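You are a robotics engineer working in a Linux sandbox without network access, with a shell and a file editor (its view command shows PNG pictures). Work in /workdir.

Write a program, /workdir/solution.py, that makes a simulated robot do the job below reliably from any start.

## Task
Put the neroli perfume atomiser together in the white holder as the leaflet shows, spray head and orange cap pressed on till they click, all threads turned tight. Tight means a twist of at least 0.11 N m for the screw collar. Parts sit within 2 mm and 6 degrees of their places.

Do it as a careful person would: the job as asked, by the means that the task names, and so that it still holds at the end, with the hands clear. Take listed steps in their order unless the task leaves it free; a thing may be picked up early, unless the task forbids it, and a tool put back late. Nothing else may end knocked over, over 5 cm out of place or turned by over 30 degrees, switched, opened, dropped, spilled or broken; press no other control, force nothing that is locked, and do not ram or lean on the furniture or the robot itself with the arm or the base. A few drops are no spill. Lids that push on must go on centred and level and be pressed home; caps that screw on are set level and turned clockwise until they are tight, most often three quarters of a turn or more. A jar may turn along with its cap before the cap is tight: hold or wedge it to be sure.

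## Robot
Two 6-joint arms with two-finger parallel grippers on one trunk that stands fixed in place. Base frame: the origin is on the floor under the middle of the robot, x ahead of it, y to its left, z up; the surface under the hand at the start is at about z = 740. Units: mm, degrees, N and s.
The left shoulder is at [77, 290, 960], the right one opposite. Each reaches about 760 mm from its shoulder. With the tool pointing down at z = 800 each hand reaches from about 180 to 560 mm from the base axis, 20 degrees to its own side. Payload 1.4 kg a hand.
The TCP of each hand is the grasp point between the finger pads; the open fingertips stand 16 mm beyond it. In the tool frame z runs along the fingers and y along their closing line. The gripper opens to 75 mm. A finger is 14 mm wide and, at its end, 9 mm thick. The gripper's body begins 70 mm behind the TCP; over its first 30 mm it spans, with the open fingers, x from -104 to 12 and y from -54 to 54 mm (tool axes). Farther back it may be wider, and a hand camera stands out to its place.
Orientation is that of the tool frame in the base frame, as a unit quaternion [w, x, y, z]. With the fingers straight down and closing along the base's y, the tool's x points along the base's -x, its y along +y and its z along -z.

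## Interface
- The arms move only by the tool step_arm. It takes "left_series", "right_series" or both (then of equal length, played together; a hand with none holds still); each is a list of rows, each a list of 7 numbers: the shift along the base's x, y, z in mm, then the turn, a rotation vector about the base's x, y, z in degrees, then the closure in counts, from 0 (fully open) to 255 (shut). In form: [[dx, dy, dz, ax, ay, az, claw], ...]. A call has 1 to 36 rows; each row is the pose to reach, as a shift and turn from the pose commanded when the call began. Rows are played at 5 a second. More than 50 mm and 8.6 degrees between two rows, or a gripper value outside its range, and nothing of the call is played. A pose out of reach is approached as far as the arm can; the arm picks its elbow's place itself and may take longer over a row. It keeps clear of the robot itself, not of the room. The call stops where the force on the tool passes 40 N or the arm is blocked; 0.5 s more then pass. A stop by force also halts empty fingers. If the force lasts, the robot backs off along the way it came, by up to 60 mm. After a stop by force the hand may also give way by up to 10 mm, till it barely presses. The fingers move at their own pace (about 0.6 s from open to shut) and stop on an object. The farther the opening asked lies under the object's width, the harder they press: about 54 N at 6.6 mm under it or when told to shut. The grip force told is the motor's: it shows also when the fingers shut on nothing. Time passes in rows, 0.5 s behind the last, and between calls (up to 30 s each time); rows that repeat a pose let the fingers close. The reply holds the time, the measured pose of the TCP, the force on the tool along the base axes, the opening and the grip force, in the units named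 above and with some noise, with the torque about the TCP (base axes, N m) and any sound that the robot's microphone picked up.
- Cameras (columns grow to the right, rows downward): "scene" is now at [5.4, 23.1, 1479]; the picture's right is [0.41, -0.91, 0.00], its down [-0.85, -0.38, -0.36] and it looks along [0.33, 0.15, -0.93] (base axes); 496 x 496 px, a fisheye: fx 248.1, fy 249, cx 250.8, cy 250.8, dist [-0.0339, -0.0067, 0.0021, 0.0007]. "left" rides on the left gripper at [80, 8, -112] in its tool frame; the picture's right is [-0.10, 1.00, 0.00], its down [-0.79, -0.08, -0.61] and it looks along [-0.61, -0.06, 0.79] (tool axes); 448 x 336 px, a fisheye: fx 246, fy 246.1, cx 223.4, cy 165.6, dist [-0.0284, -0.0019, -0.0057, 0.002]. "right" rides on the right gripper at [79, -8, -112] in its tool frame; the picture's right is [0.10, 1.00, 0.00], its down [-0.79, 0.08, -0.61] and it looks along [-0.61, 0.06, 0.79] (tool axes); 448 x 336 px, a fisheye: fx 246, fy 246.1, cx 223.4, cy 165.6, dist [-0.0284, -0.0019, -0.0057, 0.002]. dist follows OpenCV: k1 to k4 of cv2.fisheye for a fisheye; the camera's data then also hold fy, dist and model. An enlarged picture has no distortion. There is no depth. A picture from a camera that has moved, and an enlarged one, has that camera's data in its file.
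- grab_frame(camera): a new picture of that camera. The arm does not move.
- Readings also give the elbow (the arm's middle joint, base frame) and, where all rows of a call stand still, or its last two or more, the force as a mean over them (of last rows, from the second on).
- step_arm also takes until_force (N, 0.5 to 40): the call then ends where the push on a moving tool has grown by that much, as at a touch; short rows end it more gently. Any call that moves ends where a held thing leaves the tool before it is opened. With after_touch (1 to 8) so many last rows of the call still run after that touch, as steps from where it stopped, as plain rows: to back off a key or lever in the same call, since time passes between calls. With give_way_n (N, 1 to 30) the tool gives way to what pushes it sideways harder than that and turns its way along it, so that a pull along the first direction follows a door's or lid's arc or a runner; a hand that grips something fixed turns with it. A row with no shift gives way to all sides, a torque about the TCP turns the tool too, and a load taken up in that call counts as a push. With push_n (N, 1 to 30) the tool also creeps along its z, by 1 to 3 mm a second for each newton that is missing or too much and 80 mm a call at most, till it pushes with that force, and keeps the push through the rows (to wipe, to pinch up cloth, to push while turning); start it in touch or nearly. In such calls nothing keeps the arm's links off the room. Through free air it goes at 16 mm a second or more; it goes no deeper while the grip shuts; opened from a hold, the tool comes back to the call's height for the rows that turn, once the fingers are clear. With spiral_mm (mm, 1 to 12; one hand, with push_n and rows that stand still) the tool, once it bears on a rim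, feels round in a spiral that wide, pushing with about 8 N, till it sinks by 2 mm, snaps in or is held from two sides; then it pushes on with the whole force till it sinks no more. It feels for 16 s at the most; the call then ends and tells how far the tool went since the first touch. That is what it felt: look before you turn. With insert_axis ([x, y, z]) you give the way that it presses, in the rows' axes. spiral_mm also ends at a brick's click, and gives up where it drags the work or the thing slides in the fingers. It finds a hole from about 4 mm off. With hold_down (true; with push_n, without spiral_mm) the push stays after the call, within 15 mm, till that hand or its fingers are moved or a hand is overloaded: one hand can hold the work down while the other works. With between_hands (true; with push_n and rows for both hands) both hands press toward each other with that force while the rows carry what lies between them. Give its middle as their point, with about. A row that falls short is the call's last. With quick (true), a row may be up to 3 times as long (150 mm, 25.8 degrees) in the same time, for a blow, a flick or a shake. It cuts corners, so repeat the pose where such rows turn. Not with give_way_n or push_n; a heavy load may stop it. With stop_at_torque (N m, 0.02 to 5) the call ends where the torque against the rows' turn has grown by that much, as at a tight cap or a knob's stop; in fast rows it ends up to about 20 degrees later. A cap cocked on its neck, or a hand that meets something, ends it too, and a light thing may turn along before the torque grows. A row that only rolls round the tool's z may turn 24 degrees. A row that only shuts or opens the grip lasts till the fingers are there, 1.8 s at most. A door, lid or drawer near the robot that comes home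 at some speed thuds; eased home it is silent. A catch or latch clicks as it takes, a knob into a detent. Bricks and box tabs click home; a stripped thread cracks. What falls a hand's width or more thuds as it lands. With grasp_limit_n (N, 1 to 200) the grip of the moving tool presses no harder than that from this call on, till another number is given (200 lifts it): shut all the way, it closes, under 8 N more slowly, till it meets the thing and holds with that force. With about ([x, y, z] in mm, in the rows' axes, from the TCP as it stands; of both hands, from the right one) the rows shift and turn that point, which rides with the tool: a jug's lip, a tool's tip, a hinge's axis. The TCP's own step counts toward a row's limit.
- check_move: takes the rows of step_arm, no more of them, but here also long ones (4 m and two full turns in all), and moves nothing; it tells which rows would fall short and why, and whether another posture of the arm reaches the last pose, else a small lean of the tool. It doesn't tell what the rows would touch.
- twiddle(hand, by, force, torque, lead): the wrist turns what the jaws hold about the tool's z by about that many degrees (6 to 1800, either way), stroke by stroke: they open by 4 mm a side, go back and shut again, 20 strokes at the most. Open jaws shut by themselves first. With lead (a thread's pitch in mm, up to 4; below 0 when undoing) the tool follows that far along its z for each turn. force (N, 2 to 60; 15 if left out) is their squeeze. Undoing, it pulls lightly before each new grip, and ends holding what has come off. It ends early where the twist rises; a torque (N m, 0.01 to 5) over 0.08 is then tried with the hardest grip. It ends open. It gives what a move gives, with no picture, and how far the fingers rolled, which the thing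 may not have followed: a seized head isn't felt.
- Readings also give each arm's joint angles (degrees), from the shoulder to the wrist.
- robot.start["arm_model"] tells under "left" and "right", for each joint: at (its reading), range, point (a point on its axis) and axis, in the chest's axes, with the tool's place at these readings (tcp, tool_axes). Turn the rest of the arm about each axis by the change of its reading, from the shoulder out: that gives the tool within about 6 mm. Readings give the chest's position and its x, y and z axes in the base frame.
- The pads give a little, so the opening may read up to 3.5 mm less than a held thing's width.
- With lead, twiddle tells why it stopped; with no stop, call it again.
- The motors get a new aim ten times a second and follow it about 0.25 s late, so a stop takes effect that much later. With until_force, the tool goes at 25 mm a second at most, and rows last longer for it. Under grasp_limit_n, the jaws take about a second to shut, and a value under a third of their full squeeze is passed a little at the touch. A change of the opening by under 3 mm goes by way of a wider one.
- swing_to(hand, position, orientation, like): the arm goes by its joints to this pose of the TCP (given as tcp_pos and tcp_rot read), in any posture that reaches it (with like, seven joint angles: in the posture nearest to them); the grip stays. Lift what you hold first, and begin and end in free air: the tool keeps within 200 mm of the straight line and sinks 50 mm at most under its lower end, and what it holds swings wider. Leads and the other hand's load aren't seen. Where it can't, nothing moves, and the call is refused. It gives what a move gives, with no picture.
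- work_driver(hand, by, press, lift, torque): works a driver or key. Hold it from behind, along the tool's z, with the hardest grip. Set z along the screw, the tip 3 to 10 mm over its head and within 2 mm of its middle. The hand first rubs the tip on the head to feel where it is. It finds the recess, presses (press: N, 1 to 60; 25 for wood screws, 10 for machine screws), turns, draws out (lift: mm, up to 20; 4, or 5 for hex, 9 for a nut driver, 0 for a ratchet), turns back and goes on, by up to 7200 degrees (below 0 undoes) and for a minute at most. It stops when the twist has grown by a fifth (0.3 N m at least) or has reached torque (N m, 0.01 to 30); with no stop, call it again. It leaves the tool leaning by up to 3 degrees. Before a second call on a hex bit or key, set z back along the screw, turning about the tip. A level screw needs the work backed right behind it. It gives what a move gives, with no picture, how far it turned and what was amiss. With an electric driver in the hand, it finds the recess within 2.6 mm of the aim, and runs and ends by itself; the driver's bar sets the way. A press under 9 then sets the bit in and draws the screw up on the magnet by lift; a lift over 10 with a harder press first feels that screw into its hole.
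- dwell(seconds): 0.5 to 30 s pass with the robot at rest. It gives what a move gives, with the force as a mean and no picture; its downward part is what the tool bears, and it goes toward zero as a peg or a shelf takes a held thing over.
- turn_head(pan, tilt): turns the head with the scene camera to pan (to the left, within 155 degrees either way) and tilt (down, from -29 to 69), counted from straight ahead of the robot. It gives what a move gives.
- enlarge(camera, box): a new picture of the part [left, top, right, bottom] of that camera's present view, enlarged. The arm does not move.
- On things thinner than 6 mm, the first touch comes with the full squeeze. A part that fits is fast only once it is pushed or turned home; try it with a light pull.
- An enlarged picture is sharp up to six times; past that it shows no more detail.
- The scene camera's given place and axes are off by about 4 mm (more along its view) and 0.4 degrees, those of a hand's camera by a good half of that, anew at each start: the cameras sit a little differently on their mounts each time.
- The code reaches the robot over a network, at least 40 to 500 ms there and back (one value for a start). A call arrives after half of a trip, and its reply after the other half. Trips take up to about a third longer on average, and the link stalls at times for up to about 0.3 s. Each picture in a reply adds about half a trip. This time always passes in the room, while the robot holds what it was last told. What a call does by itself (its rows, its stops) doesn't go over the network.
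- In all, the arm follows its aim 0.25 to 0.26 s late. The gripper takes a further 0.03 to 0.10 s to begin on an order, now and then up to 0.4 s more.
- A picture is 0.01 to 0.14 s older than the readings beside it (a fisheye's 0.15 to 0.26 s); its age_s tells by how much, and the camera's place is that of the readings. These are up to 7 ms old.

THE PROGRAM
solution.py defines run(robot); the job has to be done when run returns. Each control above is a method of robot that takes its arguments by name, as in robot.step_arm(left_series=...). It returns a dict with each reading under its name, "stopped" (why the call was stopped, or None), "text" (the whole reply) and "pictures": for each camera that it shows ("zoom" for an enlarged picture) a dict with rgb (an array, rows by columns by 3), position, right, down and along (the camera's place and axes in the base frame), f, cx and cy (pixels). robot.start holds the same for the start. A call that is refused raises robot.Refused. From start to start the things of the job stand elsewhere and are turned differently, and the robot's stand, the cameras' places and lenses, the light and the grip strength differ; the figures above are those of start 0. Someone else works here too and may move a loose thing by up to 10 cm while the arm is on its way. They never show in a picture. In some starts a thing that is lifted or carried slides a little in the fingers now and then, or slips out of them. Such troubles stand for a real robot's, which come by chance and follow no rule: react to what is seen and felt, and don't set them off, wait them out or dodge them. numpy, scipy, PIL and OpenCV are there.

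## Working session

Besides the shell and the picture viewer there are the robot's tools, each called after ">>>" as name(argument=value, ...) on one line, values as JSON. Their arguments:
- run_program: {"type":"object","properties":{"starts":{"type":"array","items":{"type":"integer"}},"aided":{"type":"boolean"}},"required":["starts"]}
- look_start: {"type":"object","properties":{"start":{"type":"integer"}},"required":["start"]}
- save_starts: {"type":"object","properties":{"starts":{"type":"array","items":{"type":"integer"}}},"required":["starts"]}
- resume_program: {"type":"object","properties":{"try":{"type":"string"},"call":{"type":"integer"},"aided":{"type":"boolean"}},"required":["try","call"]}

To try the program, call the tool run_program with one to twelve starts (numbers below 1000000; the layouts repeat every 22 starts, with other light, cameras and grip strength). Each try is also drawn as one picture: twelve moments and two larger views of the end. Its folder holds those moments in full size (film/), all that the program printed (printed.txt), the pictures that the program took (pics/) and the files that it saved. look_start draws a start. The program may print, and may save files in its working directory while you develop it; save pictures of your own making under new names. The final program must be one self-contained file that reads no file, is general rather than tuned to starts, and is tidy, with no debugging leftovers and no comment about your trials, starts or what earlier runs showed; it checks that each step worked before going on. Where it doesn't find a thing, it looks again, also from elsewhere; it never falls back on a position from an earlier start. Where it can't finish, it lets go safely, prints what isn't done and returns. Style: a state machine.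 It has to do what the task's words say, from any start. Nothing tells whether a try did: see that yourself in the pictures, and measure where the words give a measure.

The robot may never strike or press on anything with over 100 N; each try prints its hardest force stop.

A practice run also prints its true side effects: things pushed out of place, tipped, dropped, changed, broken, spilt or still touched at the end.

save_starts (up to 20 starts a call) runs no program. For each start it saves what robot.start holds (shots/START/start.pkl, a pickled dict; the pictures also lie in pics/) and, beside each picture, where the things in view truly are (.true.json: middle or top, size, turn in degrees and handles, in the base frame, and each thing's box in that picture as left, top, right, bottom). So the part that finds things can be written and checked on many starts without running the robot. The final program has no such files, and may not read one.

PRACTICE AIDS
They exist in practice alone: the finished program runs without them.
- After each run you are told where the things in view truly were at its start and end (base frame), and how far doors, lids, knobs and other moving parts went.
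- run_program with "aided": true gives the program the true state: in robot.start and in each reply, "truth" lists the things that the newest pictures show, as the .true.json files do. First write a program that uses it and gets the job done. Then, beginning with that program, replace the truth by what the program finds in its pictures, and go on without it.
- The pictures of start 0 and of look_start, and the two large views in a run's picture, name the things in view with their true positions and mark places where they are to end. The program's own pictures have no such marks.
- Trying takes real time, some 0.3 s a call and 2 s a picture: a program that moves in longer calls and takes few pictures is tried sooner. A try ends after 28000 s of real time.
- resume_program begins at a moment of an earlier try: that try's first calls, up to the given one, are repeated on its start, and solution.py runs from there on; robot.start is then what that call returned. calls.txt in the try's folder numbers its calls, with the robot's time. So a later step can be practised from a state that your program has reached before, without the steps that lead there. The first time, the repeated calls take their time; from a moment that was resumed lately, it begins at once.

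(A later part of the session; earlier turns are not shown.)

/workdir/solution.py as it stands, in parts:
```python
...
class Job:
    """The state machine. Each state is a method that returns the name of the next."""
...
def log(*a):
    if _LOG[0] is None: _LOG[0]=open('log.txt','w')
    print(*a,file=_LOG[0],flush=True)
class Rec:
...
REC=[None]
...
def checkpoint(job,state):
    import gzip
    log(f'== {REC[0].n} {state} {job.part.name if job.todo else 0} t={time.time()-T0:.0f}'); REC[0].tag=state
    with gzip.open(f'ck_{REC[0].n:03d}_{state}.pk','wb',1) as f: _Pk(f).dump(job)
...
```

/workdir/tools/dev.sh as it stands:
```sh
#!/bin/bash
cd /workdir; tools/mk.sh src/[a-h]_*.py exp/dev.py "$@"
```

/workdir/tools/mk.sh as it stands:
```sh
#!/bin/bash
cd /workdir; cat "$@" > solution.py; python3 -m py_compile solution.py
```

```bash
cd /workdir; cat src/f_hand.py src/g_plan.py; cat exp/dev.py
```

```text
# ---------------------------------------------------------------- a hand: where it truly is, its moves, its camera

class Trouble(Exception):
    """A step did not come out as it should."""


class Slipped(Trouble):
    """The fingers no longer hold the part as they took it."""


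class Hopeless(Exception):
    """The job can't be finished."""


def claw_for(width):
    return float(np.clip(255 * (1 - width / 75), 0, 255))


def way_between(side, start, end, shares):
    """Poses on a way that sweeps round the arm's base and keeps the wrist's roll inside its range."""
    base = arm_base(side)
    parts = []
    for tool in (start, end):
        bearing = heading(tool[:3, 3] - base)
        yaw = wrap(heading(tool[:3, 1]) - 90 - bearing)
        parts.append((np.r_[turn(-Z * bearing) @ (tool[:3, 3] - base), bearing, yaw], turn(-Z * (bearing + yaw)) @ tool[:3, :3]))
    (first, first_rest), (last, last_rest) = parts
    rest = turn_vector(last_rest @ first_rest.T)
    poses = []
    for share in shares:
        *place, bearing, yaw = first + share * (last - first)
        poses.append(pose(base + turn(Z * bearing) @ place, turn(Z * (bearing + yaw)) @ turn(share * rest) @ first_rest))
    return poses


def gap_between(a, b):
    """Distance (mm) and angle (degrees) between two poses."""
    return np.linalg.norm(a[:3, 3] - b[:3, 3]), np.linalg.norm(turn_vector(a[:3, :3] @ b[:3, :3].T))


class Hand:
    """One arm. A Kalman filter, fed by its camera, tracks how far the tool lies from its readings."""

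    # Joint offsets, shift and turn of the arm's base, shift and turn of the tool, and errors that come and go.
    SIGMAS = np.r_[[1.3] * 3, [2.2] * 3, 9, 9, 3, 0.4, 0.4, 0.8, [1.5] * 3, [0.4] * 3, [1.2] * 3, [0.3] * 3]
    # By how many degrees each joint trails its command.
    FRICTION = np.array([0.17, 0.32, 0.24, 0.2, 0.1, 0.12])
    # The torque (N m) that a joint gives for each degree it trails.
    STIFFNESS = np.radians([80, 80, 80, 10, 10, 10])

    def __init__(self, robot, side):
        self.robot, self.side = robot, side
        self.errors, self.spread = np.zeros(24), variances(*self.SIGMAS)
        self.reading = self.held = self.grip = self.held_width = None
        self.note(robot.start)
        self.command, self.claw, self.push = self.reading, 0.0, 0.0
        self.sag, self.drag = np.zeros(6), np.zeros(6)
        self.lens = Picture(robot.start["pictures"][side])
        self.given_mount = self.mount = inverse(self.reading) @ self.lens.pose
        self.calibrated = self.anchored = False
        self.shunned = []

    def note(self, reply):
        w, x, y, z = reply[self.side + "_tcp_rot"]
        self.moved_to(pose(reply[self.side + "_tcp_pos"], Rotation.from_quat([x, y, z, w]).as_matrix()))
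        self.width, self.grip_force = reply[self.side + "_width"], reply[self.side + "_grip_force"]
        self.force = np.array(reply[self.side + "_contact_force"], float)
        self.torque = np.array(reply[self.side + "_torque"], float)
        return reply

    def moved_to(self, reading):
        if self.reading is not None:
            distance, angle = gap_between(reading, self.reading)
            keep = np.r_[np.ones(18), np.full(6, np.exp(-(distance + 3 * angle) / 120))]
            self.errors = keep * self.errors
            self.spread = self.spread * np.outer(keep, keep) + np.diag((1 - keep ** 2) * self.SIGMAS ** 2)
        self.reading = reading

    def effects(self, reading):
        """The shift and turn of the tool, in the base's axes, that each error causes."""
        lever = adjoint(pose(reading[:3, 3] - arm_base(self.side)))
        return np.c_[joint_effects(self.side, reading), lever, np.kron(np.eye(2), reading[:3, :3]), np.eye(6)]

    @property
    def tool(self):
        error = self.effects(self.reading) @ self.errors
        return pose(self.reading[:3, 3] + error[:3], turn(error[3:]) @ self.reading[:3, :3])

    def reading_at(self, tool):
        reading = tool
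        for _ in range(3):
            error = self.effects(reading) @ self.errors
            reading = pose(tool[:3, 3] - error[:3], turn(-error[3:]) @ tool[:3, :3])
        return reading

    def step(self, rows, **options):
        return self.note(self.robot.step_arm(**{self.side + "_series": np.array(rows).tolist()}, **options))

    def play(self, readings, push=None, **options):
        """Go through these poses, given as the readings would tell them.

        Each joint's command leads by its sag, its friction and what makes the tool push down by so many newtons.
        Without a push the hand is in free air, and its sag is learnt from where it comes to rest.
        """
        start, last, rows = self.command, self.reading, []
        pushes = np.interp(np.arange(len(readings)), [-1, min(3, len(readings) - 1)], [self.push, push or 0])
        for goal, self.push in zip(readings, pushes):
            joints = joint_effects(self.side, goal)
            share = np.clip(joint_turns(joints, last, goal) / 0.2, -1, 1)
            self.drag, last = self.drag + np.abs(share) * (np.sign(share) * self.FRICTION - self.drag), goal
            load = -self.push * np.degrees(joints[2]) / 1000 / self.STIFFNESS
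            self.command = with_joints_turned(self.side, goal, self.sag + self.drag + load)
            rows.append([*(self.command[:3, 3] - start[:3, 3]), *turn_vector(self.command[:3, :3] @ start[:3, :3].T), self.claw])
        reply = self.step(rows, **options)
        if "commanded pose is now the measured one" in reply["text"]:
            self.command, self.push, self.drag = self.reading, 0.0, np.zeros(6)
        elif reply["stopped"] or "out of reach" in reply["text"]:
            self.command, self.push, self.drag = with_joints_turned(self.side, self.reading, self.sag), 0.0, np.zeros(6)
        elif push is None:
            lag = self.drag + joint_turns(joints, self.reading, last)
            self.drag = np.clip(lag, -self.FRICTION, self.FRICTION)
            self.sag = np.clip(self.sag + 0.7 * (lag - self.drag), -2.5, 2.5)
        if self.held and (self.grip_force < 2 or abs(self.width - self.held_width) > 2.5):
            raise Slipped(f"the {self.held.name} slipped in the fingers")
        return reply

    def follow(self, tools, **options):
        return self.play([self.reading_at(tool) for tool in tools], **options)

    def stay(self, push=None, **options):
        return self.play([self.reading] * (2 + int(abs(self.push - (push or 0)) / 3)), push, **options)

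    def move(self, goal, pace=40.0, **options):
        """Move smoothly to a true pose, by at most pace mm a row."""
        end = self.reading_at(goal)
        probe = way_between(self.side, self.reading, end, np.linspace(0, 1, 7))
        steps = np.array([gap_between(a, b) for a, b in zip(probe, probe[1:])]).max(axis=0) * 6
        count = int(1.5 * max(steps[0] / pace, steps[1] / 7.0)) + 1
        shares = np.arange(1, count + 1) / count
        readings = way_between(self.side, self.reading, end, shares ** 2 * (3 - 2 * shares))
        reply = self.play(readings[:24], **options)
        return reply if reply["stopped"] or count <= 24 else self.move(goal, pace, **options)

    def reach(self, goal, within=3.0, pace=40.0, tries=4):
        """Move through free air till the tool is so near the goal; its height counts half, and a degree as 1.5 mm."""
        for _ in range(tries):
            miss = np.linalg.norm((goal[:3, 3] - self.tool[:3, 3]) * (1, 1, 0.5))
            if max(miss, 1.5 * gap_between(goal, self.tool)[1]) < within:
                return
            reply = self.move(goal, pace)
            if reply["stopped"]:
                raise Trouble(f"the {self.side} hand was stopped on its way")

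    def lower(self, goal, step=6.0):
        """Go straight down to the goal in short steps that take out sideways errors; whether it got there."""
        stalls = 0
        for _ in range(int((self.tool[2, 3] - goal[2, 3]) / step) + 9):
            above = self.tool[2, 3] - goal[2, 3]
            if above < 1.0:
                return True
            reply = self.move(raised(goal, max(0, above - step)), pace=6, push=1.5 * stalls, until_force=12)
            stalls = stalls + 1 if above - (self.tool[2, 3] - goal[2, 3]) < 0.25 * min(step, above) else 0
            if reply["stopped"] or stalls > 1:
                break
        return False

    def lift(self, height):
        """Go straight up, slowly at first."""
        start = self.tool
        for done in np.r_[np.arange(10, height - 5, 22), height]:
            self.move(raised(start, done), pace=8)

    def open(self, width):
        self.held = None
        if self.push:
            self.stay(push=0)
        self.claw = claw_for(width)
        self.step([[0] * 6 + [self.claw]] * 3)

    def shut(self, squeeze):
        self.claw = claw_for(0)
        for _ in range(4):
            self.step([[0] * 6 + [self.claw]] * 3, grasp_limit_n=squeeze)
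            if self.grip_force > 0.5 * squeeze:
                break

    def picture(self, points, margin):
        """An enlarged picture around these points of the camera's frame, or None if they are out of view."""
        pixels = self.lens.project(points)
        size = np.array([self.lens.width, self.lens.height])
        spare = margin * self.lens.focal[0] / np.linalg.norm(points, axis=1).min()
        low, high = np.maximum(pixels.min(axis=0) - spare, 0), np.minimum(pixels.max(axis=0) + spare, size)
        if (high - low).min() < 12:
            return None
        half = np.clip((high - low).max() / 2, 40, size.min() / 2)
        middle = np.clip((low + high) / 2, half, size - half)
        box = [int(value) for value in (*(middle - half), *(middle + half))]
        picture = Picture(self.robot.enlarge(camera=self.side, box=box)["pictures"]["zoom"])
        self.moved_to(picture.pose @ inverse(self.given_mount))
        return picture

    def calibrate(self):
        """Find the camera's true place on the hand from the outline of the open fingers."""
        outline, given = finger_outline(self.width), inverse(self.given_mount)
        picture = self.picture(carry(given, np.array(outline.lines).reshape(-1, 3)), 3)
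        frames = [given @ pose(depth * unit(self.given_mount[:3, 3])) for depth in (-6, -3, 0, 3, 6)]
        spread = adjoint(given) @ variances(2.5, 2.5, 2.5, 0.3, 0.3, 0.3) @ adjoint(given).T
        fits = [fit_shape([picture], outline, frame, near(given, spread), reaches=(5, 3, 2, 2))
                for frame in search_shape(picture, outline, frames, 8, count=2)]
        best = max(fits, key=lambda fit: fit.support)
        self.calibrated = best.support > 0.5
        if self.calibrated:
            self.mount = inverse(best.frame)

    def blockers(self, places, thing):
        """All that may hide the thing from the camera."""
        from_tool = inverse(self.mount)
        from_base = inverse(self.tool @ self.mount)
        found = [(FINGER_SOLIDS[sign], from_tool @ pose(Y * sign * self.width / 2), 1.0) for sign in (-1, 1)]
        found += [(other.shape, from_base @ place, 0.8) for other, place in places.items() if other not in (thing, self.held)]
        if self.held not in (None, thing):
            found.append((self.held.shape, from_tool @ self.grip, 1.0))
        return found

    def learn(self, slope, before, change, information):
        """Update the filter from a fit that moved a thing by change, whose covariance was before."""
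        gain = self.spread @ slope.T @ np.linalg.inv(before)
        after = np.linalg.inv(np.linalg.inv(before) + information)
        self.errors = self.errors + gain @ change
        self.spread = self.spread - gain @ (before - after) @ gain.T

    def look_at(self, thing, places, doubt, picture=None, least=0.45):
        """Fit a thing that stands near its known place, with that covariance; its place, or None if it isn't seen."""
        def expected():
            slope = -adjoint(pose(-self.tool[:3, 3]) @ places[thing]) @ self.effects(self.reading)
            before = slope @ self.spread @ slope.T + doubt
            return inverse(self.tool @ self.mount) @ places[thing], slope, before
        frame, slope, before = expected()
        window = float(np.clip(3 * np.sqrt(np.linalg.eigvalsh(before[:3, :3]).max()), 4, 55))
        picture = picture or self.picture(carry(frame, thing.corners()), window)
        if picture is None:
            return None
        frame, slope, before = expected()
        fit = best_fit(picture, thing, frame, before, window, self.blockers(places, thing))
        if fit.support < least:
            return None
        self.learn(slope, before, twist_of(inverse(frame) @ fit.frame), fit.information)
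        return self.tool @ self.mount @ fit.frame

    def look_at_held(self, places, picture=None, least=0.45):
        """Measure how the held thing sits in the fingers; whether it was seen there."""
        frame = inverse(self.mount) @ self.grip
        picture = picture or self.picture(carry(frame, self.held.corners()), 6)
        spread = adjoint(self.grip) @ variances(2.5, 0.8, 3, 1.2, 4, 1.2) @ adjoint(self.grip).T
        fit = best_fit(picture, self.held, frame, spread, 7, self.blockers(places, self.held))
        if fit.support >= least:
            self.grip = self.mount @ fit.frame
        return fit.support >= least


def best_fit(picture, thing, frame, spread, window, blockers):
    """Search for the thing around a pose with this covariance and fit it there; more widely if that goes badly."""
    prior, fits = near(frame, spread), []
    for sigmas, count, reaches in ((2.5, 3, (6, 4, 3, 2, 2)), (4.5, 6, (12, 8, 5, 3, 2, 2))):
        steps = int(min(sigmas * np.sqrt(spread[5, 5]), thing.period / 2) / 3) if thing.period else 0
        frames = [frame @ upright(0 * Z, 3 * step) for step in range(-steps, steps + 1)]
        starts = [frame] + search_shape(picture, thing.shape, frames, window, blockers, count=count, blur=2.5)
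        fits += [fit_shape([picture], thing.shape, start, prior, blockers, reaches) for start in starts]
        best = max(fits, key=lambda fit: fit.support - 0.005 * np.square(prior(fit.frame)).sum())
        if best.support > 0.62:
            break
    return best


# ---------------------------------------------------------------- choosing a hand and a grip

LEANS = (0, 8, 15, 22, 29, 35, 40, 45)
CARRY_Z = 868.0
SPARE = 8.0


def tool_on(thing, place, yaw, lean):
    """The tool's pose that grips the upright thing at this place."""
    axes = hand_axes(yaw, lean)
    lowest = min((axes @ (x, 0, FINGER_TIP_Z))[2] for x in (FINGER_NEAR_X, FINGER_LEVELS[0][1]))
    pad = axes @ (1 + lean / 30, 0, FINGER_TIP_Z - thing.pad_depth)
    return pose(place[:3, 3] + (-pad[0], -pad[1], thing.tip_height - lowest), axes)


def grip_width(thing, place, yaw):
    if not thing.period:
        return thing.grip_width
    return 2 * thing.half_size[int(abs(wrap(yaw - heading(place[:3, 0]), 180)) < 45)]


class Clearance:
    """How high things stand around each spot of the table, within a few margins."""

    MARGINS = (2, 6, 12, 22)

    def __init__(self, others, places):
        heights = others.copy()
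        for thing, place in places.items():
            for block in blocks_of(thing):
                points = carry(place, block)
                mask = cv2.fillConvexPoly(np.zeros(heights.shape, np.uint8), cv2.convexHull(cell_of(points)[:, ::-1].astype(np.int32)), 1)
                heights = np.maximum(heights, mask * np.float32(points[:, 2].max()))
        self.maps = np.array([cv2.dilate(heights, disc(margin / CELL)) for margin in self.MARGINS])

    def gaps(self, points):
        """For each margin, the least height of these points over what is below them."""
        cells = cell_of(points)
        return (points[:, 2] - self.maps[:, cells[:, 0], cells[:, 1]]).min(axis=1)

    def cost(self, tool, width):
        return float(np.array([100, 12, 3, 0.7]) @ (self.gaps(carry(tool, hand_points(width))) < 1.5))

    def hidden_share(self, eye, points):
        """The share of the points that things on the table hide from the eye."""
        rays = points[:, None] + (eye - points)[:, None] * np.linspace(0.04, 0.9, 30)[None, :, None]
        cells = cell_of(rays)
        return float((rays[..., 2] < self.maps[0][cells[..., 0], cells[..., 1]] - 1).any(axis=1).mean())


def posture_cost(side, tools):
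    room = min(posture(side, tool)[2] for tool in tools)
    return 60 / room if room > 3 else 100 - room


def view_pose(side, tool):
    """A pose back along the fingers from this one, at carrying height; it leans less if the arm needs that."""
    upward = turn_vector(turn_between(tool[:3, 2], -Z))
    turned = [about(tool[:3, 3], turn(share * upward)) @ tool for share in (0, 0.25, 0.5, 0.75)]
    views = [view @ pose(Z * max(CARRY_Z + 20 - view[2, 3], 40) / view[2, 2]) for view in turned]
    return max(views, key=lambda view: min(posture(side, view)[2], 14))


def best_yaw(hand, thing, place, lean, yaws, clearance, lift, seen):
    """The cheapest of these yaws for a hand that leans so, and its cost."""
    bearing = heading(place[:3, 3] - arm_base(hand.side))
    options = []
    for yaw in yaws:
        tool = tool_on(thing, place, yaw, lean)
        cost = posture_cost(hand.side, [tool, raised(tool, max(lift, CARRY_Z - tool[2, 3]))]) + (wrap(yaw - bearing) / 70) ** 2
        if cost < 100:
            cost += sum(6 * np.exp(-(angle / 20) ** 2) for distance, angle in (gap_between(tool, bad) for bad in hand.shunned)
                        if distance < 190)
            cost += clearance.cost(tool, grip_width(thing, place, yaw) + 2 * SPARE)
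            cost += 8 * clearance.hidden_share(carry(raised(tool, 15), hand.mount[:3, 3]), seen)
        options.append((cost, yaw))
    return min(options)


def plan_grip(hands, part, places, others):
    """The hand, its lean and its yaws for taking the part and for fitting it."""
    place, seat = places[part], raised(places[HOLDER], part.seat)
    rest = {thing: where for thing, where in places.items() if thing is not part}
    at_pick = Clearance(others, rest)
    at_seat = Clearance(others, {thing: where for thing, where in rest.items() if thing not in PARTS[:PARTS.index(part)]})
    foot = carry(place, part.corners() * (0.9, 0.9, 0) + Z * part.span[1] / 3)
    rim = carry(places[HOLDER], HOLDER.corners()[4:] + 2 * Z)
    options = []
    for hand, lean in itertools.product(hands, LEANS):
        for turns, extra in (((90, 270), 0), ((0, 180), 4)) if part.period else ((range(0, 360, 12), 0),):
            pick = best_yaw(hand, part, place, lean, heading(place[:3, 0]) + np.array(turns), at_pick,
                            max(part.span[1], -part.span[0]) + 15, foot)
            fit = best_yaw(hand, part, seat, lean, heading(seat[:3, 0]) + np.array(turns), at_seat, part.clear - part.seat + 15, rim)
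            options.append((pick[0] + fit[0] + ((lean - 15) / 16) ** 2 + extra, hand, lean, pick[1], fit[1]))
    return min(options, key=lambda option: option[0])


def stroke_yaws(hand, place, lean, first, clearance):
    """The yaws, clockwise from the first, through which the hand can turn the collar."""
    yaws = []
    for yaw in first - np.arange(0, 151, 5):
        tool = tool_on(COLLAR, place, yaw, lean)
        if posture(hand.side, hand.reading_at(tool))[2] < 14 or clearance.cost(tool, 40) > 10:
            break
        yaws.append(yaw)
    return yaws


def plan_strokes(hand, place, clearance):
    """The lean and the yaws of a long stroke for screwing the collar."""
    bearing = heading(place[:3, 3] - arm_base(hand.side))
    options = [(lean, stroke_yaws(hand, place, lean, bearing + first, clearance))
               for lean in LEANS[1:] for first in (75, 60, 45, 30, 15, 0)]
    return max(options, key=lambda option: len(option[1]) - option[0] / 3)


# ======================= dev overlay (never in the final program)
import pickle, io, time, traceback, os
np.set_printoptions(precision=1,suppress=True,linewidth=200)
_LOG=[None]; T0=time.time()
def log(*a):
    if _LOG[0] is None: _LOG[0]=open('log.txt','w')
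    print(*a,file=_LOG[0],flush=True)
class Rec:
    def __init__(s,robot,n=0):
        s.r=robot; s.start=robot.start; s.Refused=robot.Refused; s.n=n; s.f=open('rec.pkl','wb'); s.tag=None; s.truth={}
        s.put('start',{},robot.start)
    def put(s,name,kw,r):
        d={k:v for k,v in r.items() if k!='pictures'}
        d['pictures']={c:{k:v for k,v in p.items() if k!='rgb'} for c,p in r.get('pictures',{}).items()}
        for t in r.get('truth',[]) or []: s.truth[t['name']]=t
        pickle.dump(dict(n=s.n,name=name,kw=kw,r=d,tag=s.tag),s.f); s.f.flush()
        if name in('step_arm','twiddle','dwell'):
            for h in('left','right'):
                if h+'_series' in kw or kw.get('hand')==h:
                    rows=kw.get(h+'_series',[[]]); o={k:v for k,v in kw.items() if 'series' not in k}
                    extra=[l for l in r['text'].split('\n') if not l.startswith(('left_','right_','chest','clock','head pan')) and 'joints allow' not in l and 'stops so far' not in l]
                    log(f"  {s.n} {h[0]} {len(rows)}x{np.array(rows[-1])} {o or ''} -> {np.array(r[h+'_tcp_pos'])} F{np.array(r[h+'_contact_force'])} T{r[h+'_torque']} w{r[h+'_width']} g{r[h+'_grip_force']}",*extra)
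    def __getattr__(s,name):
        def f(**kw):
            s.n+=1
            r=getattr(s.r,name)(**kw); s.put(name,kw,r); return r
        return f
REC=[None]
def overlay(P,shape,frame,blockers,text,name):
    im=(255*(P.rgb/255.)**0.7).astype(np.uint8); sc=1.5
    im=cv2.resize(im,None,fx=sc,fy=sc,interpolation=cv2.INTER_CUBIC)
    for u,v in visible_edges(P,shape,frame,blockers,spacing=5)[1]: cv2.circle(im,(int(((u+.5)*sc-.5)*16),int(((v+.5)*sc-.5)*16)),14,(0,255,0),-1,cv2.LINE_AA,4)
    if P.width==448: im=im[::-1,::-1].copy()
    cv2.putText(im,text,(3,20),0,.7,(255,255,0),2,cv2.LINE_AA)
    k=0
    while os.path.exists(f'ov_{REC[0].n:03d}_{k}.jpg'): k+=1
    cv2.imwrite(f'ov_{REC[0].n:03d}_{k}.jpg',im[:,:,::-1])
_best_fit=best_fit
def best_fit(picture,thing,frame,spread,window,blockers,*a,**k):
    fit=_best_fit(picture,thing,frame,spread,window,blockers,*a,**k)
    d=twist_of(inverse(frame)@fit.frame)
    log(f'  {REC[0].n} fit {thing.name} s={fit.support:.2f} n={fit.count} d={d} sig={np.sqrt(np.diag(spread))} f={picture.focal[0]:.0f} dist={np.linalg.norm(frame[:3,3]):.0f}')
    overlay(picture,thing.shape,fit.frame,blockers,f'{REC[0].n} {thing.name} {fit.support:.2f}',thing.name)
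    with open('fits.pkl','ab') as f: _Pk(f).dump(dict(n=REC[0].n,thing=thing.name,frame=frame,fit=fit.frame,support=fit.support,spread=spread,window=window,tag=REC[0].tag,
        pic=dict(rgb=picture.rgb.astype(np.uint8),position=picture.pose[:3,3],right=picture.pose[:3,0],down=picture.pose[:3,1],along=picture.pose[:3,2],f=picture.focal[0],cx=picture.centre[0],cy=picture.centre[1]),blockers=blockers))
    return fit
def _names():
    d={}
    for k,v in globals().items():
        if isinstance(v,Thing): d[id(v)]=k; d[id(v.shape)]=k+'.shape'
        elif isinstance(v,type) and v.__module__==Thing.__module__: d[id(v)]=k
    for s in(-1,1): d[id(FINGER_SOLIDS[s])]=f'FINGER_SOLIDS[{s}]'
    d[id(REC[0])]='REC[0]'
    return d
class _Pk(pickle.Pickler):
    def __init__(s,f): super().__init__(f); s.names=_names()
    def persistent_id(s,o): return s.names.get(id(o))
class _Un(pickle.Unpickler):
    def persistent_load(s,p): return eval(p,globals())
def checkpoint(job,state):
    import gzip
    log(f'== {REC[0].n} {state} {job.part.name if job.todo else 0} t={time.time()-T0:.0f}'); REC[0].tag=state
    with gzip.open(f'ck_{REC[0].n:03d}_{state}.pk','wb',1) as f: _Pk(f).dump(job)
def restore(path):
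    import gzip
    return _Un(gzip.open(path,'rb')).load()
NAMES={FLASK:'neroli flask',PUMP:'spray pump',COLLAR:'screw collar',HEAD:'spray head',CAP:'perfume overcap',STAND:'pump holder'}
_locate=locate
def locate(picture,thing,middle,known,*a,**k):
    place,worth=_locate(picture,thing,middle,known,*a,**k)
    t=REC[0].truth.get(NAMES.get(thing))
    log(f'  {REC[0].n} locate {thing.name} at {middle[:2]} ->',None if place is None else (place[:2,3],round(heading(place[:3,0]))),f'{worth:.2f}',t and (t['centre'],t['yaw'],t['tilt']))
    with open('locs.pkl','ab') as f: _Pk(f).dump(dict(n=REC[0].n,thing=thing,middle=middle,known=known,place=place,worth=worth,truth=t,args=a,
        pic=dict(rgb=picture.rgb.astype(np.uint8),position=picture.pose[:3,3],right=picture.pose[:3,0],down=picture.pose[:3,1],along=picture.pose[:3,2],f=picture.focal[0],cx=picture.centre[0],cy=picture.centre[1])))
    return place,worth
```

```bash
cd /workdir; cat > exp/r1.py <<'EOF'
def run(robot):
    REC[0]=robot=Rec(robot)
    job=Job(robot); state='start'
    try:
        while state:
            checkpoint(job,state)
            try: state=getattr(job,state)()
            except (Trouble,robot.Refused) as e: log('TROUBLE',e); print(robot.n,str(e)[:70]); state='regain'
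    except Hopeless as e: print(robot.n,'HOPELESS',e); log('HOPELESS',e)
    except Exception: log(traceback.format_exc()); print(traceback.format_exc()[-200:])
EOF
tools/dev.sh exp/r1.py; wc -l solution.py; cat tools/lg.sh
```

```text
1544 solution.py
#!/bin/bash
# lg.sh run [from] [to] : compact log
d=$(ls -d /workdir/runs/$1* | head -1)
awk -v a=${2:-0} -v b=${3:-99999} '{ if ($1 ~ /^[0-9]+$/) n=$1; else if ($1=="==") n=$2; if (n>=a && n<=b) print }' $d/log.txt | sed -E "s/np.float64\(([-0-9.]{1,6})[0-9]*\)/\1/g; s/ +/ /g; s/\[ /[/g; s/ \]/]/g; s/'until_force'/uf/; s/; the commanded pose is now the measured one//; s/([0-9]\.[0-9]{2})[0-9]+/\1/g"
```

>>> run_program(starts=[0,1,2,7,8,9,10,11,13,14], aided=true)

```text
start 0: the program ran to its end; ended at 634 s after 342 calls; force stops 0; side effects: none; picture: runs/015_start0/film.png
truly, at the start (base frame, mm): neroli flask middle [563.0, 60.0, 780.0], turned 51.0 degrees; spray pump middle [434.0, 204.0, 797.0], turned -115.0 degrees; screw collar middle [414.0, 69.0, 748.0], turned -117.0 degrees; spray head middle [453.0, -268.0, 747.0], turned -108.0 degrees; perfume overcap middle [522.0, -202.0, 761.0], turned -14.0 degrees; pump holder middle [434.0, 204.0, 781.0], turned -115.0 degrees; red lipstick refill middle [436.0, 296.0, 779.0], turned -90.0 degrees; pink lipstick refill middle [484.0, 296.0, 779.0], turned -90.0 degrees; orange lipstick refill middle [436.0, 344.0, 779.0], turned -90.0 degrees; refill holder middle [460.0, 320.0, 754.0], turned -90.0 degrees; purple lipstick refill middle [484.0, 344.0, 779.0], turned -90.0 degrees; cream header sign middle [580.0, 290.0, 795.0], turned -90.0 degrees; slotted sign holder middle [580.0, 290.0, 749.0], turned -90.0 degrees
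truly, at the end (base frame, mm): neroli flask middle [469.0, 24.0, 788.0], turned 90.0 degrees; spray pump middle [469.0, 25.0, 804.0], turned -133.0 degrees; screw collar middle [469.0, 24.0, 826.0], turned -124.0 degrees; spray head middle [469.0, 25.0, 849.0], turned -66.0 degrees; perfume overcap middle [469.0, 24.0, 842.0], turned 16.0 degrees; orange lipstick refill middle [436.0, 344.0, 779.0], turned -90.0 degrees; red lipstick refill middle [436.0, 296.0, 779.0], turned -90.0 degrees; purple lipstick refill middle [484.0, 344.0, 779.0], turned -90.0 degrees; refill holder middle [460.0, 320.0, 754.0], turned -90.0 degrees; pink lipstick refill middle [484.0, 296.0, 779.0], turned -90.0 degrees; pump holder middle [434.0, 204.0, 781.0], turned -115.0 degrees; black tester stand middle [470.0, 640.0, 753.0], turned -90.0 degrees; cream header sign middle [580.0, 290.0, 795.0], turned -90.0 degrees

start 1: the program ran to its end; ended at 509 s after 373 calls; force stops 0; side effects: none; picture: runs/015_start1/film.png
truly, at the start (base frame, mm): neroli flask middle [421.0, 184.0, 780.0], turned 72.0 degrees; screw collar middle [306.0, -123.0, 748.0], turned -130.0 degrees; spray head middle [391.0, 36.0, 747.0], turned -145.0 degrees; perfume overcap middle [553.0, -36.0, 761.0], turned 123.0 degrees; red lipstick refill middle [436.0, 296.0, 779.0], turned -90.0 degrees; orange lipstick refill middle [436.0, 344.0, 779.0], turned -90.0 degrees; pump holder middle [563.0, 44.0, 781.0], turned -65.0 degrees; pink lipstick refill middle [484.0, 296.0, 779.0], turned -90.0 degrees; refill holder middle [460.0, 320.0, 754.0], turned -90.0 degrees; purple lipstick refill middle [484.0, 344.0, 779.0], turned -90.0 degrees; cream header sign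 middle [580.0, 290.0, 795.0], turned -90.0 degrees; slotted sign holder middle [580.0, 290.0, 749.0], turned -90.0 degrees
truly, at the end (base frame, mm): neroli flask middle [470.0, 25.0, 788.0], turned 90.0 degrees; screw collar middle [470.0, 25.0, 826.0], turned -101.0 degrees; spray head middle [471.0, 24.0, 849.0], turned -149.0 degrees; perfume overcap middle [470.0, 25.0, 842.0], turned 105.0 degrees; orange lipstick refill middle [436.0, 344.0, 779.0], turned -90.0 degrees; refill holder middle [460.0, 320.0, 754.0], turned -90.0 degrees; black tester stand middle [470.0, 640.0, 753.0], turned -90.0 degrees; cream header sign middle [580.0, 290.0, 795.0], turned -90.0 degrees

start 2: the program ran to its end; ended at 136 s after 97 calls; force stops 0; side effects: none; picture: runs/015_start2/film.png
truly, at the start (base frame, mm): neroli flask middle [508.0, -250.0, 780.0], turned 170.0 degrees; screw collar middle [691.0, -45.0, 748.0], turned -154.0 degrees; spray head middle [429.0, -113.0, 747.0], turned 67.0 degrees; perfume overcap middle [393.0, -193.0, 761.0], turned -158.0 degrees; red lipstick refill middle [486.0, 146.0, 779.0], turned -90.0 degrees; orange lipstick refill middle [486.0, 194.0, 779.0], turned -90.0 degrees; pink lipstick refill middle [534.0, 146.0, 779.0], turned -90.0 degrees; refill holder middle [510.0, 170.0, 754.0], turned -90.0 degrees; purple lipstick refill middle [534.0, 194.0, 779.0], turned -90.0 degrees; cream header sign middle [630.0, 140.0, 795.0], turned -90.0 degrees; pump holder middle [604.0, -110.0, 781.0], turned -77.0 degrees; slotted sign holder middle [630.0, 140.0, 749.0], turned -90.0 degrees
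truly, at the end (base frame, mm): neroli flask middle [503.0, -234.0, 755.0], turned 92.0 degrees; spray pump middle [604.0, -110.0, 797.0], turned -77.0 degrees; screw collar middle [691.0, -45.0, 748.0], turned -154.0 degrees; spray head middle [429.0, -113.0, 747.0], turned 67.0 degrees; perfume overcap middle [393.0, -193.0, 761.0], turned -158.0 degrees; black tester stand middle [520.0, 490.0, 753.0], turned -90.0 degrees; orange lipstick refill middle [486.0, 194.0, 779.0], turned -90.0 degrees; red lipstick refill middle [486.0, 146.0, 779.0], turned -90.0 degrees
41 the flask slipped in the fingers
77 row 1 steps farther than a row can; nothing moved
97 HOPELESS the flask isn't seen

start 7: the program ran to its end; ended at 457 s after 323 calls; force stops 0; side effects: none; picture: runs/015_start7/film.png
truly, at the start (base frame, mm): neroli flask middle [505.0, -353.0, 780.0], turned 6.0 degrees; screw collar middle [391.0, -218.0, 748.0], turned 80.0 degrees; spray head middle [294.0, -433.0, 747.0], turned 177.0 degrees; perfume overcap middle [387.0, -543.0, 761.0], turned -9.0 degrees; pump holder middle [547.0, -223.0, 781.0], turned -142.0 degrees; red lipstick refill middle [588.0, -99.0, 779.0], turned -135.0 degrees; orange lipstick refill middle [622.0, -65.0, 779.0], turned -135.0 degrees; pink lipstick refill middle [622.0, -133.0, 779.0], turned -135.0 degrees; refill holder middle [622.0, -99.0, 754.0], turned -135.0 degrees; purple lipstick refill middle [656.0, -99.0, 779.0], turned -135.0 degrees
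truly, at the end (base frame, mm): neroli flask middle [421.0, -315.0, 788.0], turned 45.0 degrees; spray pump middle [421.0, -314.0, 804.0], turned -160.0 degrees; screw collar middle [421.0, -315.0, 826.0], turned 81.0 degrees; spray head middle [421.0, -314.0, 849.0], turned -127.0 degrees; perfume overcap middle [296.0, -381.0, 755.0], turned 54.0 degrees; supply carton middle [198.0, -813.0, 785.0], turned -131.0 degrees
311 the orange cap slipped in the fingers
323 HOPELESS the orange cap isn't seen

start 8: the program ran to its end; ended at 445 s after 329 calls; force stops 0; side effects: none; picture: runs/015_start8/film.png
truly, at the start (base frame, mm): neroli flask middle [419.0, -185.0, 780.0], turned -133.0 degrees; spray pump middle [551.0, -310.0, 797.0], turned -144.0 degrees; screw collar middle [451.0, -433.0, 748.0], turned 5.0 degrees; spray head middle [392.0, -476.0, 747.0], turned 166.0 degrees; perfume overcap middle [371.0, -286.0, 761.0], turned -78.0 degrees; pump holder middle [551.0, -310.0, 781.0], turned -144.0 degrees; red lipstick refill middle [588.0, -99.0, 779.0], turned -135.0 degrees; leaflet middle [664.0, -452.0, 873.0], turned -139.0 degrees; orange lipstick refill middle [622.0, -65.0, 779.0], turned -135.0 degrees; pink lipstick refill middle [622.0, -133.0, 779.0], turned -135.0 degrees; refill holder middle [622.0, -99.0, 754.0], turned -135.0 degrees; supply carton middle [198.0, -813.0, 785.0], turned -131.0 degrees; purple lipstick refill middle [656.0, -99.0, 779.0], turned -135.0 degrees
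truly, at the end (base frame, mm): neroli flask middle [421.0, -315.0, 788.0], turned -135.0 degrees; screw collar middle [421.0, -315.0, 826.0], turned 50.0 degrees; spray head middle [421.0, -316.0, 849.0], turned -171.0 degrees; perfume overcap middle [421.0, -315.0, 842.0], turned -45.0 degrees; supply carton middle [198.0, -813.0, 785.0], turned -131.0 degrees

start 9: the program ran to its end; ended at 381 s after 285 calls; force stops 0; side effects: none; picture: runs/015_start9/film.png
truly, at the start (base frame, mm): neroli flask middle [567.0, -279.0, 780.0], turned -76.0 degrees; screw collar middle [500.0, -425.0, 748.0], turned 45.0 degrees; spray head middle [332.0, -253.0, 747.0], turned -12.0 degrees; perfume overcap middle [416.0, -237.0, 761.0], turned 103.0 degrees; pump holder middle [507.0, -187.0, 781.0], turned -132.0 degrees; red lipstick refill middle [588.0, -99.0, 779.0], turned -135.0 degrees; orange lipstick refill middle [622.0, -65.0, 779.0], turned -135.0 degrees; pink lipstick refill middle [622.0, -133.0, 779.0], turned -135.0 degrees; refill holder middle [622.0, -99.0, 754.0], turned -135.0 degrees; purple lipstick refill middle [656.0, -99.0, 779.0], turned -135.0 degrees; cream header sign middle [686.0, -205.0, 795.0], turned -135.0 degrees
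truly, at the end (base frame, mm): neroli flask middle [536.0, -153.0, 762.0], turned 43.0 degrees; spray pump middle [481.0, -214.0, 797.0], turned -131.0 degrees; screw collar middle [500.0, -425.0, 748.0], turned 45.0 degrees; spray head middle [332.0, -253.0, 747.0], turned -12.0 degrees; perfume overcap middle [416.0, -237.0, 761.0], turned 103.0 degrees; pump holder middle [481.0, -213.0, 781.0], turned -132.0 degrees
65 the fingers met something beside the flask
107 the fingers met something beside the flask
159 the fingers met something beside the flask
208 the fingers met something beside the flask
262 the holder isn't seen
285 HOPELESS the flask isn't seen

start 10: the program ran to its end; ended at 452 s after 328 calls; force stops 0; side effects: none; picture: runs/015_start10/film.png
truly, at the start (base frame, mm): neroli flask middle [389.0, -157.0, 780.0], turned 65.0 degrees; spray pump middle [507.0, -256.0, 797.0], turned -170.0 degrees; screw collar middle [442.0, -362.0, 748.0], turned -27.0 degrees; spray head middle [358.0, -240.0, 747.0], turned 53.0 degrees; perfume overcap middle [340.0, -556.0, 761.0], turned 86.0 degrees; pump holder middle [507.0, -256.0, 781.0], turned -170.0 degrees; red lipstick refill middle [588.0, -99.0, 779.0], turned -135.0 degrees; orange lipstick refill middle [622.0, -65.0, 779.0], turned -135.0 degrees; pink lipstick refill middle [622.0, -133.0, 779.0], turned -135.0 degrees; refill holder middle [622.0, -99.0, 754.0], turned -135.0 degrees; leaflet middle [590.0, -582.0, 873.0], turned -149.0 degrees; purple lipstick refill middle [656.0, -99.0, 779.0], turned -135.0 degrees
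truly, at the end (base frame, mm): neroli flask middle [421.0, -315.0, 788.0], turned 45.0 degrees; spray pump middle [421.0, -315.0, 804.0], turned -172.0 degrees; screw collar middle [421.0, -315.0, 826.0], turned 16.0 degrees; spray head middle [421.0, -315.0, 849.0], turned 37.0 degrees; perfume overcap middle [374.0, -558.0, 755.0], turned 82.0 degrees; supply carton middle [198.0, -813.0, 785.0], turned -131.0 degrees
316 the orange cap slipped in the fingers
328 HOPELESS the orange cap isn't seen

start 11: the program ran to its end; ended at 581 s after 396 calls; force stops 0; side effects: none; picture: runs/015_start11/film.png
truly, at the start (base frame, mm): neroli flask middle [527.0, -97.0, 780.0], turned 42.0 degrees; spray pump middle [475.0, 158.0, 797.0], turned -85.0 degrees; screw collar middle [405.0, -62.0, 748.0], turned -25.0 degrees; spray head middle [400.0, 9.0, 747.0], turned 146.0 degrees; perfume overcap middle [575.0, 60.0, 761.0], turned 112.0 degrees; pump holder middle [475.0, 158.0, 781.0], turned -85.0 degrees; red lipstick refill middle [436.0, 296.0, 779.0], turned -90.0 degrees; pink lipstick refill middle [484.0, 296.0, 779.0], turned -90.0 degrees; orange lipstick refill middle [436.0, 344.0, 779.0], turned -90.0 degrees; refill holder middle [460.0, 320.0, 754.0], turned -90.0 degrees; purple lipstick refill middle [484.0, 344.0, 779.0], turned -90.0 degrees; cream header sign middle [580.0, 290.0, 795.0], turned -90.0 degrees; slotted sign holder middle [580.0, 290.0, 749.0], turned -90.0 degrees
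truly, at the end (base frame, mm): neroli flask middle [471.0, 24.0, 788.0], turned 90.0 degrees; spray pump middle [470.0, 24.0, 804.0], turned -110.0 degrees; screw collar middle [471.0, 24.0, 826.0], turned -7.0 degrees; spray head middle [470.0, 24.0, 849.0], turned 130.0 degrees; perfume overcap middle [471.0, 24.0, 842.0], turned 119.0 degrees; orange lipstick refill middle [436.0, 344.0, 779.0], turned -90.0 degrees; red lipstick refill middle [436.0, 296.0, 779.0], turned -90.0 degrees; purple lipstick refill middle [484.0, 344.0, 779.0], turned -90.0 degrees; refill holder middle [460.0, 320.0, 754.0], turned -90.0 degrees; pink lipstick refill middle [484.0, 296.0, 779.0], turned -90.0 degrees; black tester stand middle [470.0, 640.0, 753.0], turned -90.0 degrees; pump holder middle [476.0, 158.0, 781.0], turned -85.0 degrees; cream header sign middle [580.0, 290.0, 795.0], turned -90.0 degrees
300 the orange cap isn't where it was seen

start 13: the program ran to its end; ended at 474 s after 344 calls; force stops 0; side effects: none; picture: runs/015_start13/film.png
truly, at the start (base frame, mm): neroli flask middle [323.0, -377.0, 780.0], turned 78.0 degrees; spray pump middle [572.0, -376.0, 797.0], turned -120.0 degrees; screw collar middle [483.0, -105.0, 748.0], turned 105.0 degrees; spray head middle [408.0, -234.0, 747.0], turned 54.0 degrees; perfume overcap middle [506.0, -499.0, 761.0], turned 157.0 degrees; pump holder middle [572.0, -376.0, 781.0], turned -120.0 degrees; red lipstick refill middle [659.0, -99.0, 779.0], turned -135.0 degrees
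truly, at the end (base frame, mm): neroli flask middle [492.0, -315.0, 788.0], turned 44.0 degrees; spray pump middle [492.0, -315.0, 804.0], turned -111.0 degrees; screw collar middle [492.0, -315.0, 826.0], turned 74.0 degrees; spray head middle [492.0, -315.0, 849.0], turned 40.0 degrees; perfume overcap middle [492.0, -315.0, 842.0], turned -158.0 degrees; supply carton middle [269.0, -813.0, 785.0], turned -131.0 degrees

start 14: the program ran to its end; ended at 475 s after 319 calls; force stops 0; side effects: none; picture: runs/015_start14/film.png
truly, at the start (base frame, mm): neroli flask middle [471.0, -157.0, 780.0], turned 43.0 degrees; spray pump middle [527.0, -194.0, 797.0], turned -131.0 degrees; screw collar middle [404.0, -412.0, 748.0], turned 46.0 degrees; spray head middle [496.0, -317.0, 747.0], turned 75.0 degrees; perfume overcap middle [551.0, -290.0, 761.0], turned 103.0 degrees; pump holder middle [527.0, -194.0, 781.0], turned -131.0 degrees; leaflet middle [667.0, -452.0, 873.0], turned -134.0 degrees
truly, at the end (base frame, mm): neroli flask middle [456.0, -279.0, 788.0], turned 44.0 degrees; spray pump middle [457.0, -279.0, 804.0], turned 154.0 degrees; screw collar middle [456.0, -279.0, 826.0], turned 71.0 degrees; spray head middle [496.0, -317.0, 747.0], turned 75.0 degrees; perfume overcap middle [551.0, -290.0, 761.0], turned 103.0 degrees; supply carton middle [233.0, -778.0, 785.0], turned -131.0 degrees
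39 the fingers met something beside the flask
131 the fingers didn't close on the pump
319 HOPELESS the spray head isn't seen
```

```bash
cd /workdir
tools/lg.sh 015_start2 28 50 | cut -c1-260; echo; tools/lg.sh 015_start7 300 313 | cut -c1-260; echo; tools/lg.sh 015_start10 304 318 | cut -c1-260
```

```text
 28 fit flask s=0.86 n=415 d=[-0.5 -1.5 -0.7 0. 0.2 -0.] sig=[3.6 3.6 1.3 0.5 0.4 2.1] f=606 dist=213
== 28 grasp flask t=105
 29 r 3x[0. 0. 0. 0. 0. 0. 51.] -> [509.9 -246.5 847.8] F[0.1 -0.7 -0.7] T[0.0, 0.01, 0.01] w59.8 g0.0
 30 r 2x[0.7 -0.2 -7.7 0. -0.1 0. 51.] {uf: 12} -> [511.8 -246.7 841.4] F[-0.2 -0.1 0.9] T[-0.01, -0.01, 0.01] w59.8 g0.1
 31 r 2x[-0.1 0.3 -6.4 -0.1 -0. 0.1 51.] {uf: 12} -> [511.7 -246.2 833.2] F[0.7 -0.2 0.1] T[0.02, 0.06, -0.04] w59.8 g0.1
 32 r 2x[-0.1 -0.3 -8.2 0. 0. -0.1 51.] {uf: 12} -> [511.9 -246.5 826.6] F[1.1 0.1 -0.1] T[-0.01, 0.03, 0.02] w59.8 g0.0
 33 r 2x[-0.1 0.1 -6.6 -0. 0. 0. 51.] {uf: 12} -> [512.2 -246.5 819.3] F[0.2 0.5 0.6] T[-0.04, -0.01, 0.02] w59.8 g0.1
 34 r 2x[-0.1 0.2 -7.3 -0. 0. 0. 51.] {uf: 12} -> [511.5 -246.2 812.4] F[1.2 -0.1 0.5] T[-0.01, -0.01, -0.03] w59.8 g0.1
 35 r 2x[-0. -0.1 -6.9 -0. -0. -0. 51.] {uf: 12} -> [511.9 -246.4 805.4] F[0.3 -0.3 -0.3] T[0.01, -0.01, 0.02] w59.8 g0.1
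 36 r 2x[-0.1 0.2 -7. -0. 0. 0. 51.] {uf: 12} -> [512.3 -246.3 798.6] F[0. -0.1 0.1] T[0.02, 0.0, -0.03] w59.8 g0.1
 37 r 2x[-0.1 0.1 -6.8 -0. 0. 0. 51.] {uf: 12} -> [511.9 -246.1 792.] F[-0.4 -0.3 0.8] T[0.02, 0.03, -0.01] w59.8 g0.0
 38 r 1x[0.2 -0.1 -1.5 -0. -0.1 -0. 51.] {uf: 12} -> [511.9 -246.1 790.7] F[0.4 -0.3 0.3] T[0.04, 0.02, 0.02] w59.8 g0.0
at grasp [-0.5 -0.9 0.1 0. -0.1 -0.]
 39 r 3x[0. 0. 0. 0. 0. 0. 255.] {'grasp_limit_n': 35} -> [510.7 -246.3 789.] F[-0.1 -0.5 0.5] T[0.02, -0.02, -0.02] w43.3 g31.2
 40 fit flask s=0.85 n=438 d=[0.3 -0.3 0.9 0.3 -0.4 0.4] sig=[1.3 4.2 2.9 4. 1.2 1.2] f=553 dist=165
== 40 carry flask t=126
 41 r 3x[3.4 0.2 18.8 0. -0.5 0. 255.] -> [507.8 -246.8 795.5] F[-0.3 0.1 -0.3] T[0.0, -0.02, 0.0] w44.6 g0.4
TROUBLE the flask slipped in the fingers
== 41 regain flask t=130
 42 r 3x[0. 0. 0. 0. 0. 0. 49.] -> [507.9 -247.1 795.6] F[0.1 0.7 -1.3] T[0.04, -0.02, 0.0] w60.8 g0.0
 43 r 2x[-1.4 -0.5 7.8 -0. 0.4 -0. 49.] -> [511.6 -246.6 810.2] F[1.8 0.2 -0.6] T[-0.02, 0.0, 0.0] w60.8 g0.1
 44 r 4x[-1.4 -0.8 22. -0.1 0.2 0. 49.] -> [510.4 -247.1 831.4] F[0.3 -0.1 -0.7] T[-0.02, -0.02, 0.03] w60.8 g0.0
 45 r 4x[-0.5 0.2 22. -0.1 -0. 0.1 49.] -> [509.2 -247.2 853.5] F[0.9 -0.6 -0.3] T[-0.01, -0.03, -0.02] w60.8 g0.1
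 46 r 4x[-0.8 -0.2 22.4 -0.1 0.1 -0.1 49.] -> [510. -246. 878.3] F[3.1 0. 0.6] T[0.03, 0.02, 0.02] w60.8 g0.1
 47 r 3x[-0.9 -1.7 15.9 -0.1 0.2 -0.2 49.] -> [507.6 -248.3 891.] F[-1.1 -1.4 -0.7] T[0.0, -0.04, -0.01] w60.8 g0.1
== 47 survey flask t=140
 48 r 24x[-303.6 -199.9 117.8 -7. 24.1 -119.1 49.] -> [207.1 -448.9 1013.6] F[0.1 0.9 -0.4] T[-0.02, -0.05, 0.03] w60.8 g0.0
 49 r 2x[-17.6 3.3 6.2 1.1 0.8 -7.2 49.] -> [189.1 -445.4 1020.2] F[-0.1 1.2 0.5] T[-0.04, 0.01, -0.01] w60.8 g0.0

 300 r 3x[0. 0. 0. 0. 0. 0. 98.6] -> [385.7 -550.1 811.8] F[-1.1 0.1 0.2] T[0.01, 0.02, -0.02] w45.4 g0.0
 301 r 2x[-0.6 2.3 -6.8 0.3 0.1 -0.1 98.6] {uf: 12} -> [386.3 -549.6 806.] F[0.2 0.1 0.6] T[0.01, -0.04, 0.0] w45.4 g0.0
 302 r 2x[-0. 0.1 -5.8 0.1 -0. -0. 98.6] {uf: 12} -> [385.9 -549. 799.3] F[0. 0.7 0.3] T[0.06, 0.03, 0.01] w45.4 g0.1
 303 r 2x[-0.2 -0.1 -6.7 0. -0. -0. 98.6] {uf: 12} -> [385.2 -548.9 792.8] F[-0.2 0.2 0.6] T[0.05, -0.02, 0.03] w45.4 g0.0
 304 r 2x[-0. 0.1 -6.5 0. -0. 0. 98.6] {uf: 12} -> [385.6 -549.3 786.5] F[-0.3 -0.4 0.1] T[0.01, 0.0, 0.02] w45.4 g0.1
 305 r 2x[-0.1 -0. -6.3 0. -0. -0. 98.6] {uf: 12} -> [385.7 -549.3 780.] F[1. 0.9 0.] T[0.02, 0.01, 0.0] w45.4 g0.0
 306 r 2x[-0.1 -0.1 -4.4 0. -0. -0. 98.6] {uf: 12} -> [385.1 -549.7 775.1] F[-2.6 1.5 1.2] T[-0.05, 0.01, 0.02] w45.4 g0.1
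at grasp [-0.2 -1.3 1.1 0.1 -0.2 0.2]
 307 r 3x[0. 0. 0. 0. 0. 0. 255.] {'grasp_limit_n': 40} -> [385.7 -549.1 774.5] F[0. 0.3 0.9] T[0.01, 0.01, 0.01] w29.1 g34.8
 308 fit orange cap s=0.83 n=302 d=[0.4 0.3 0.5 0.1 -0.9 0.] sig=[2.9 2.2 3. 2.5 3.3 1.2] f=912 dist=158
== 308 carry orange cap t=812
 309 r 3x[3.3 -2.9 18.9 -0.6 -0.7 0.1 255.] -> [386.2 -549.7 787.2] F[-0.1 0.3 -0.8] T[0.0, 0.04, -0.02] w29.1 g36.0
 310 r 9x[0.9 0.9 111.8 -0.1 -0.1 0.1 255.] -> [388.5 -549.5 899.6] F[-1. 0.6 -1.2] T[-0.02, -0.02, 0.0] w29.1 g35.2
 311 r 19x[35.2 235.3 0.8 -0.2 1.1 32.9 255.] -> [428.7 -397.7 903.7] F[-0.9 0.2 -0.2] T[-0.03, 0.01, -0.04] w0.0 g22.4 heard: thud stopped in row 13 (right hand): the held thing left the tool
TROUBLE the orange cap slipped in the fingers
== 311 regain orange cap t=824
 312 r 3x[0. 0. 0. 0. 0. 0. 119.] -> [428.7 -397.8 903.7] F[-0.7 -0.2 -0.3] T[0.0, 0.02, -0.02] w40.2 g0.0
 313 r 2x[2.1 -1. 15.5 -0.5 -1. 0. 119.] -> [430.9 -397.7 914.4] F[2.3 -1.2 0.5] T[0.02, -0.01, 0.0] w40.2 g0.1

 304 r 4x[-2.9 -0.2 -94.1 0.1 0.2 0.3 0.] -> [349.4 -552.1 801.9] F[1.2 -0.1 1.2] T[-0.01, 0.07, -0.01] w75.1 g0.1
 305 r 1x[-0.2 1.2 2. -0.2 -0.3 0.2 0.] -> [347.4 -550.2 799.7] F[1.1 -0.2 0.1] T[-0.01, 0.02, 0.0] w75.1 g0.1
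== 305 grasp orange cap t=790
 306 r 3x[0. 0. 0. 0. 0. 0. 98.6] -> [346.9 -548.7 799.2] F[1.1 -0.1 0.] T[-0.03, 0.0, 0.03] w46.1 g0.0
 307 r 2x[-1. 1.1 -10.3 0.2 0.5 -0.2 98.6] {uf: 12} -> [347.2 -549.3 793.5] F[0.2 -0.2 1.3] T[0.0, 0.04, -0.01] w46.1 g0.0
 308 r 2x[-0. 0.1 -5.7 0. -0. -0. 98.6] {uf: 12} -> [347. -548.6 788.4] F[-0.2 0.1 -0.4] T[0.02, 0.03, 0.02] w46.1 g0.1
 309 r 2x[-0.2 -0.1 -5.2 0. -0. -0. 98.6] {uf: 12} -> [347.9 -549.8 781.5] F[-1.3 1.4 0.9] T[0.01, 0.03, 0.01] w46.1 g0.0
 310 r 2x[-0.1 -0. -6.8 0. -0. -0. 98.6] {uf: 12} -> [347.4 -549. 775.3] F[0.8 0.1 -0.5] T[0.02, -0.03, -0.01] w46.1 g0.1
 311 r 2x[-0.1 -0. -6.2 0. -0. -0. 98.6] {uf: 12} -> [347.2 -548.3 768.6] F[0.6 0.1 0.4] T[0.0, 0.02, -0.03] w46.1 g0.0
 312 r 1x[-0.4 -0.3 -4.1 0. -0. -0.1 98.6] {uf: 12} -> [346.9 -548.8 764.3] F[0.4 0.1 0.4] T[0.01, 0.01, 0.03] w46.1 g0.0
at grasp [1. 0.3 0.4 -0.2 0. -0.1]
 313 r 3x[0. 0. 0. 0. 0. 0. 255.] {'grasp_limit_n': 40} -> [347.1 -548.1 763.5] F[0.3 -0.3 0.6] T[0.02, 0.0, 0.0] w28.9 g32.7
 314 fit orange cap s=0.72 n=324 d=[-0.5 0.3 1.1 -0.4 -0.1 -0.] sig=[2.5 2.7 2.8 3.1 2.8 1.2] f=922 dist=154
== 314 carry orange cap t=804
 315 r 3x[3.5 -1.5 17.4 -0.5 -0.3 0. 255.] -> [347.4 -547. 776.1] F[-0.7 -1.2 -0.5] T[-0.01, -0.03, 0.01] w28.9 g32.1
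 316 r 10x[-0.6 1.7 129.1 0. 0. 0.1 255.] -> [347.3 -547.3 907.] F[-0.3 -0.2 -0.6] T[-0.05, -0.01, -0.01] w29.3 g0.0 heard: thud
TROUBLE the orange cap slipped in the fingers
== 316 regain orange cap t=814
 317 r 3x[0. 0. 0. 0. 0. 0. 101.] -> [347.8 -547.7 908.3] F[0.1 0.2 -0.9] T[-0.02, 0.0, -0.01] w45.5 g0.1
 318 r 2x[0. 0.1 13. -0.2 -0.2 -0. 101.] -> [348.5 -546.3 919.8] F[0.2 -0.1 -0.4] T[-0.05, -0.03, 0.02] w45.5 g0.1
```

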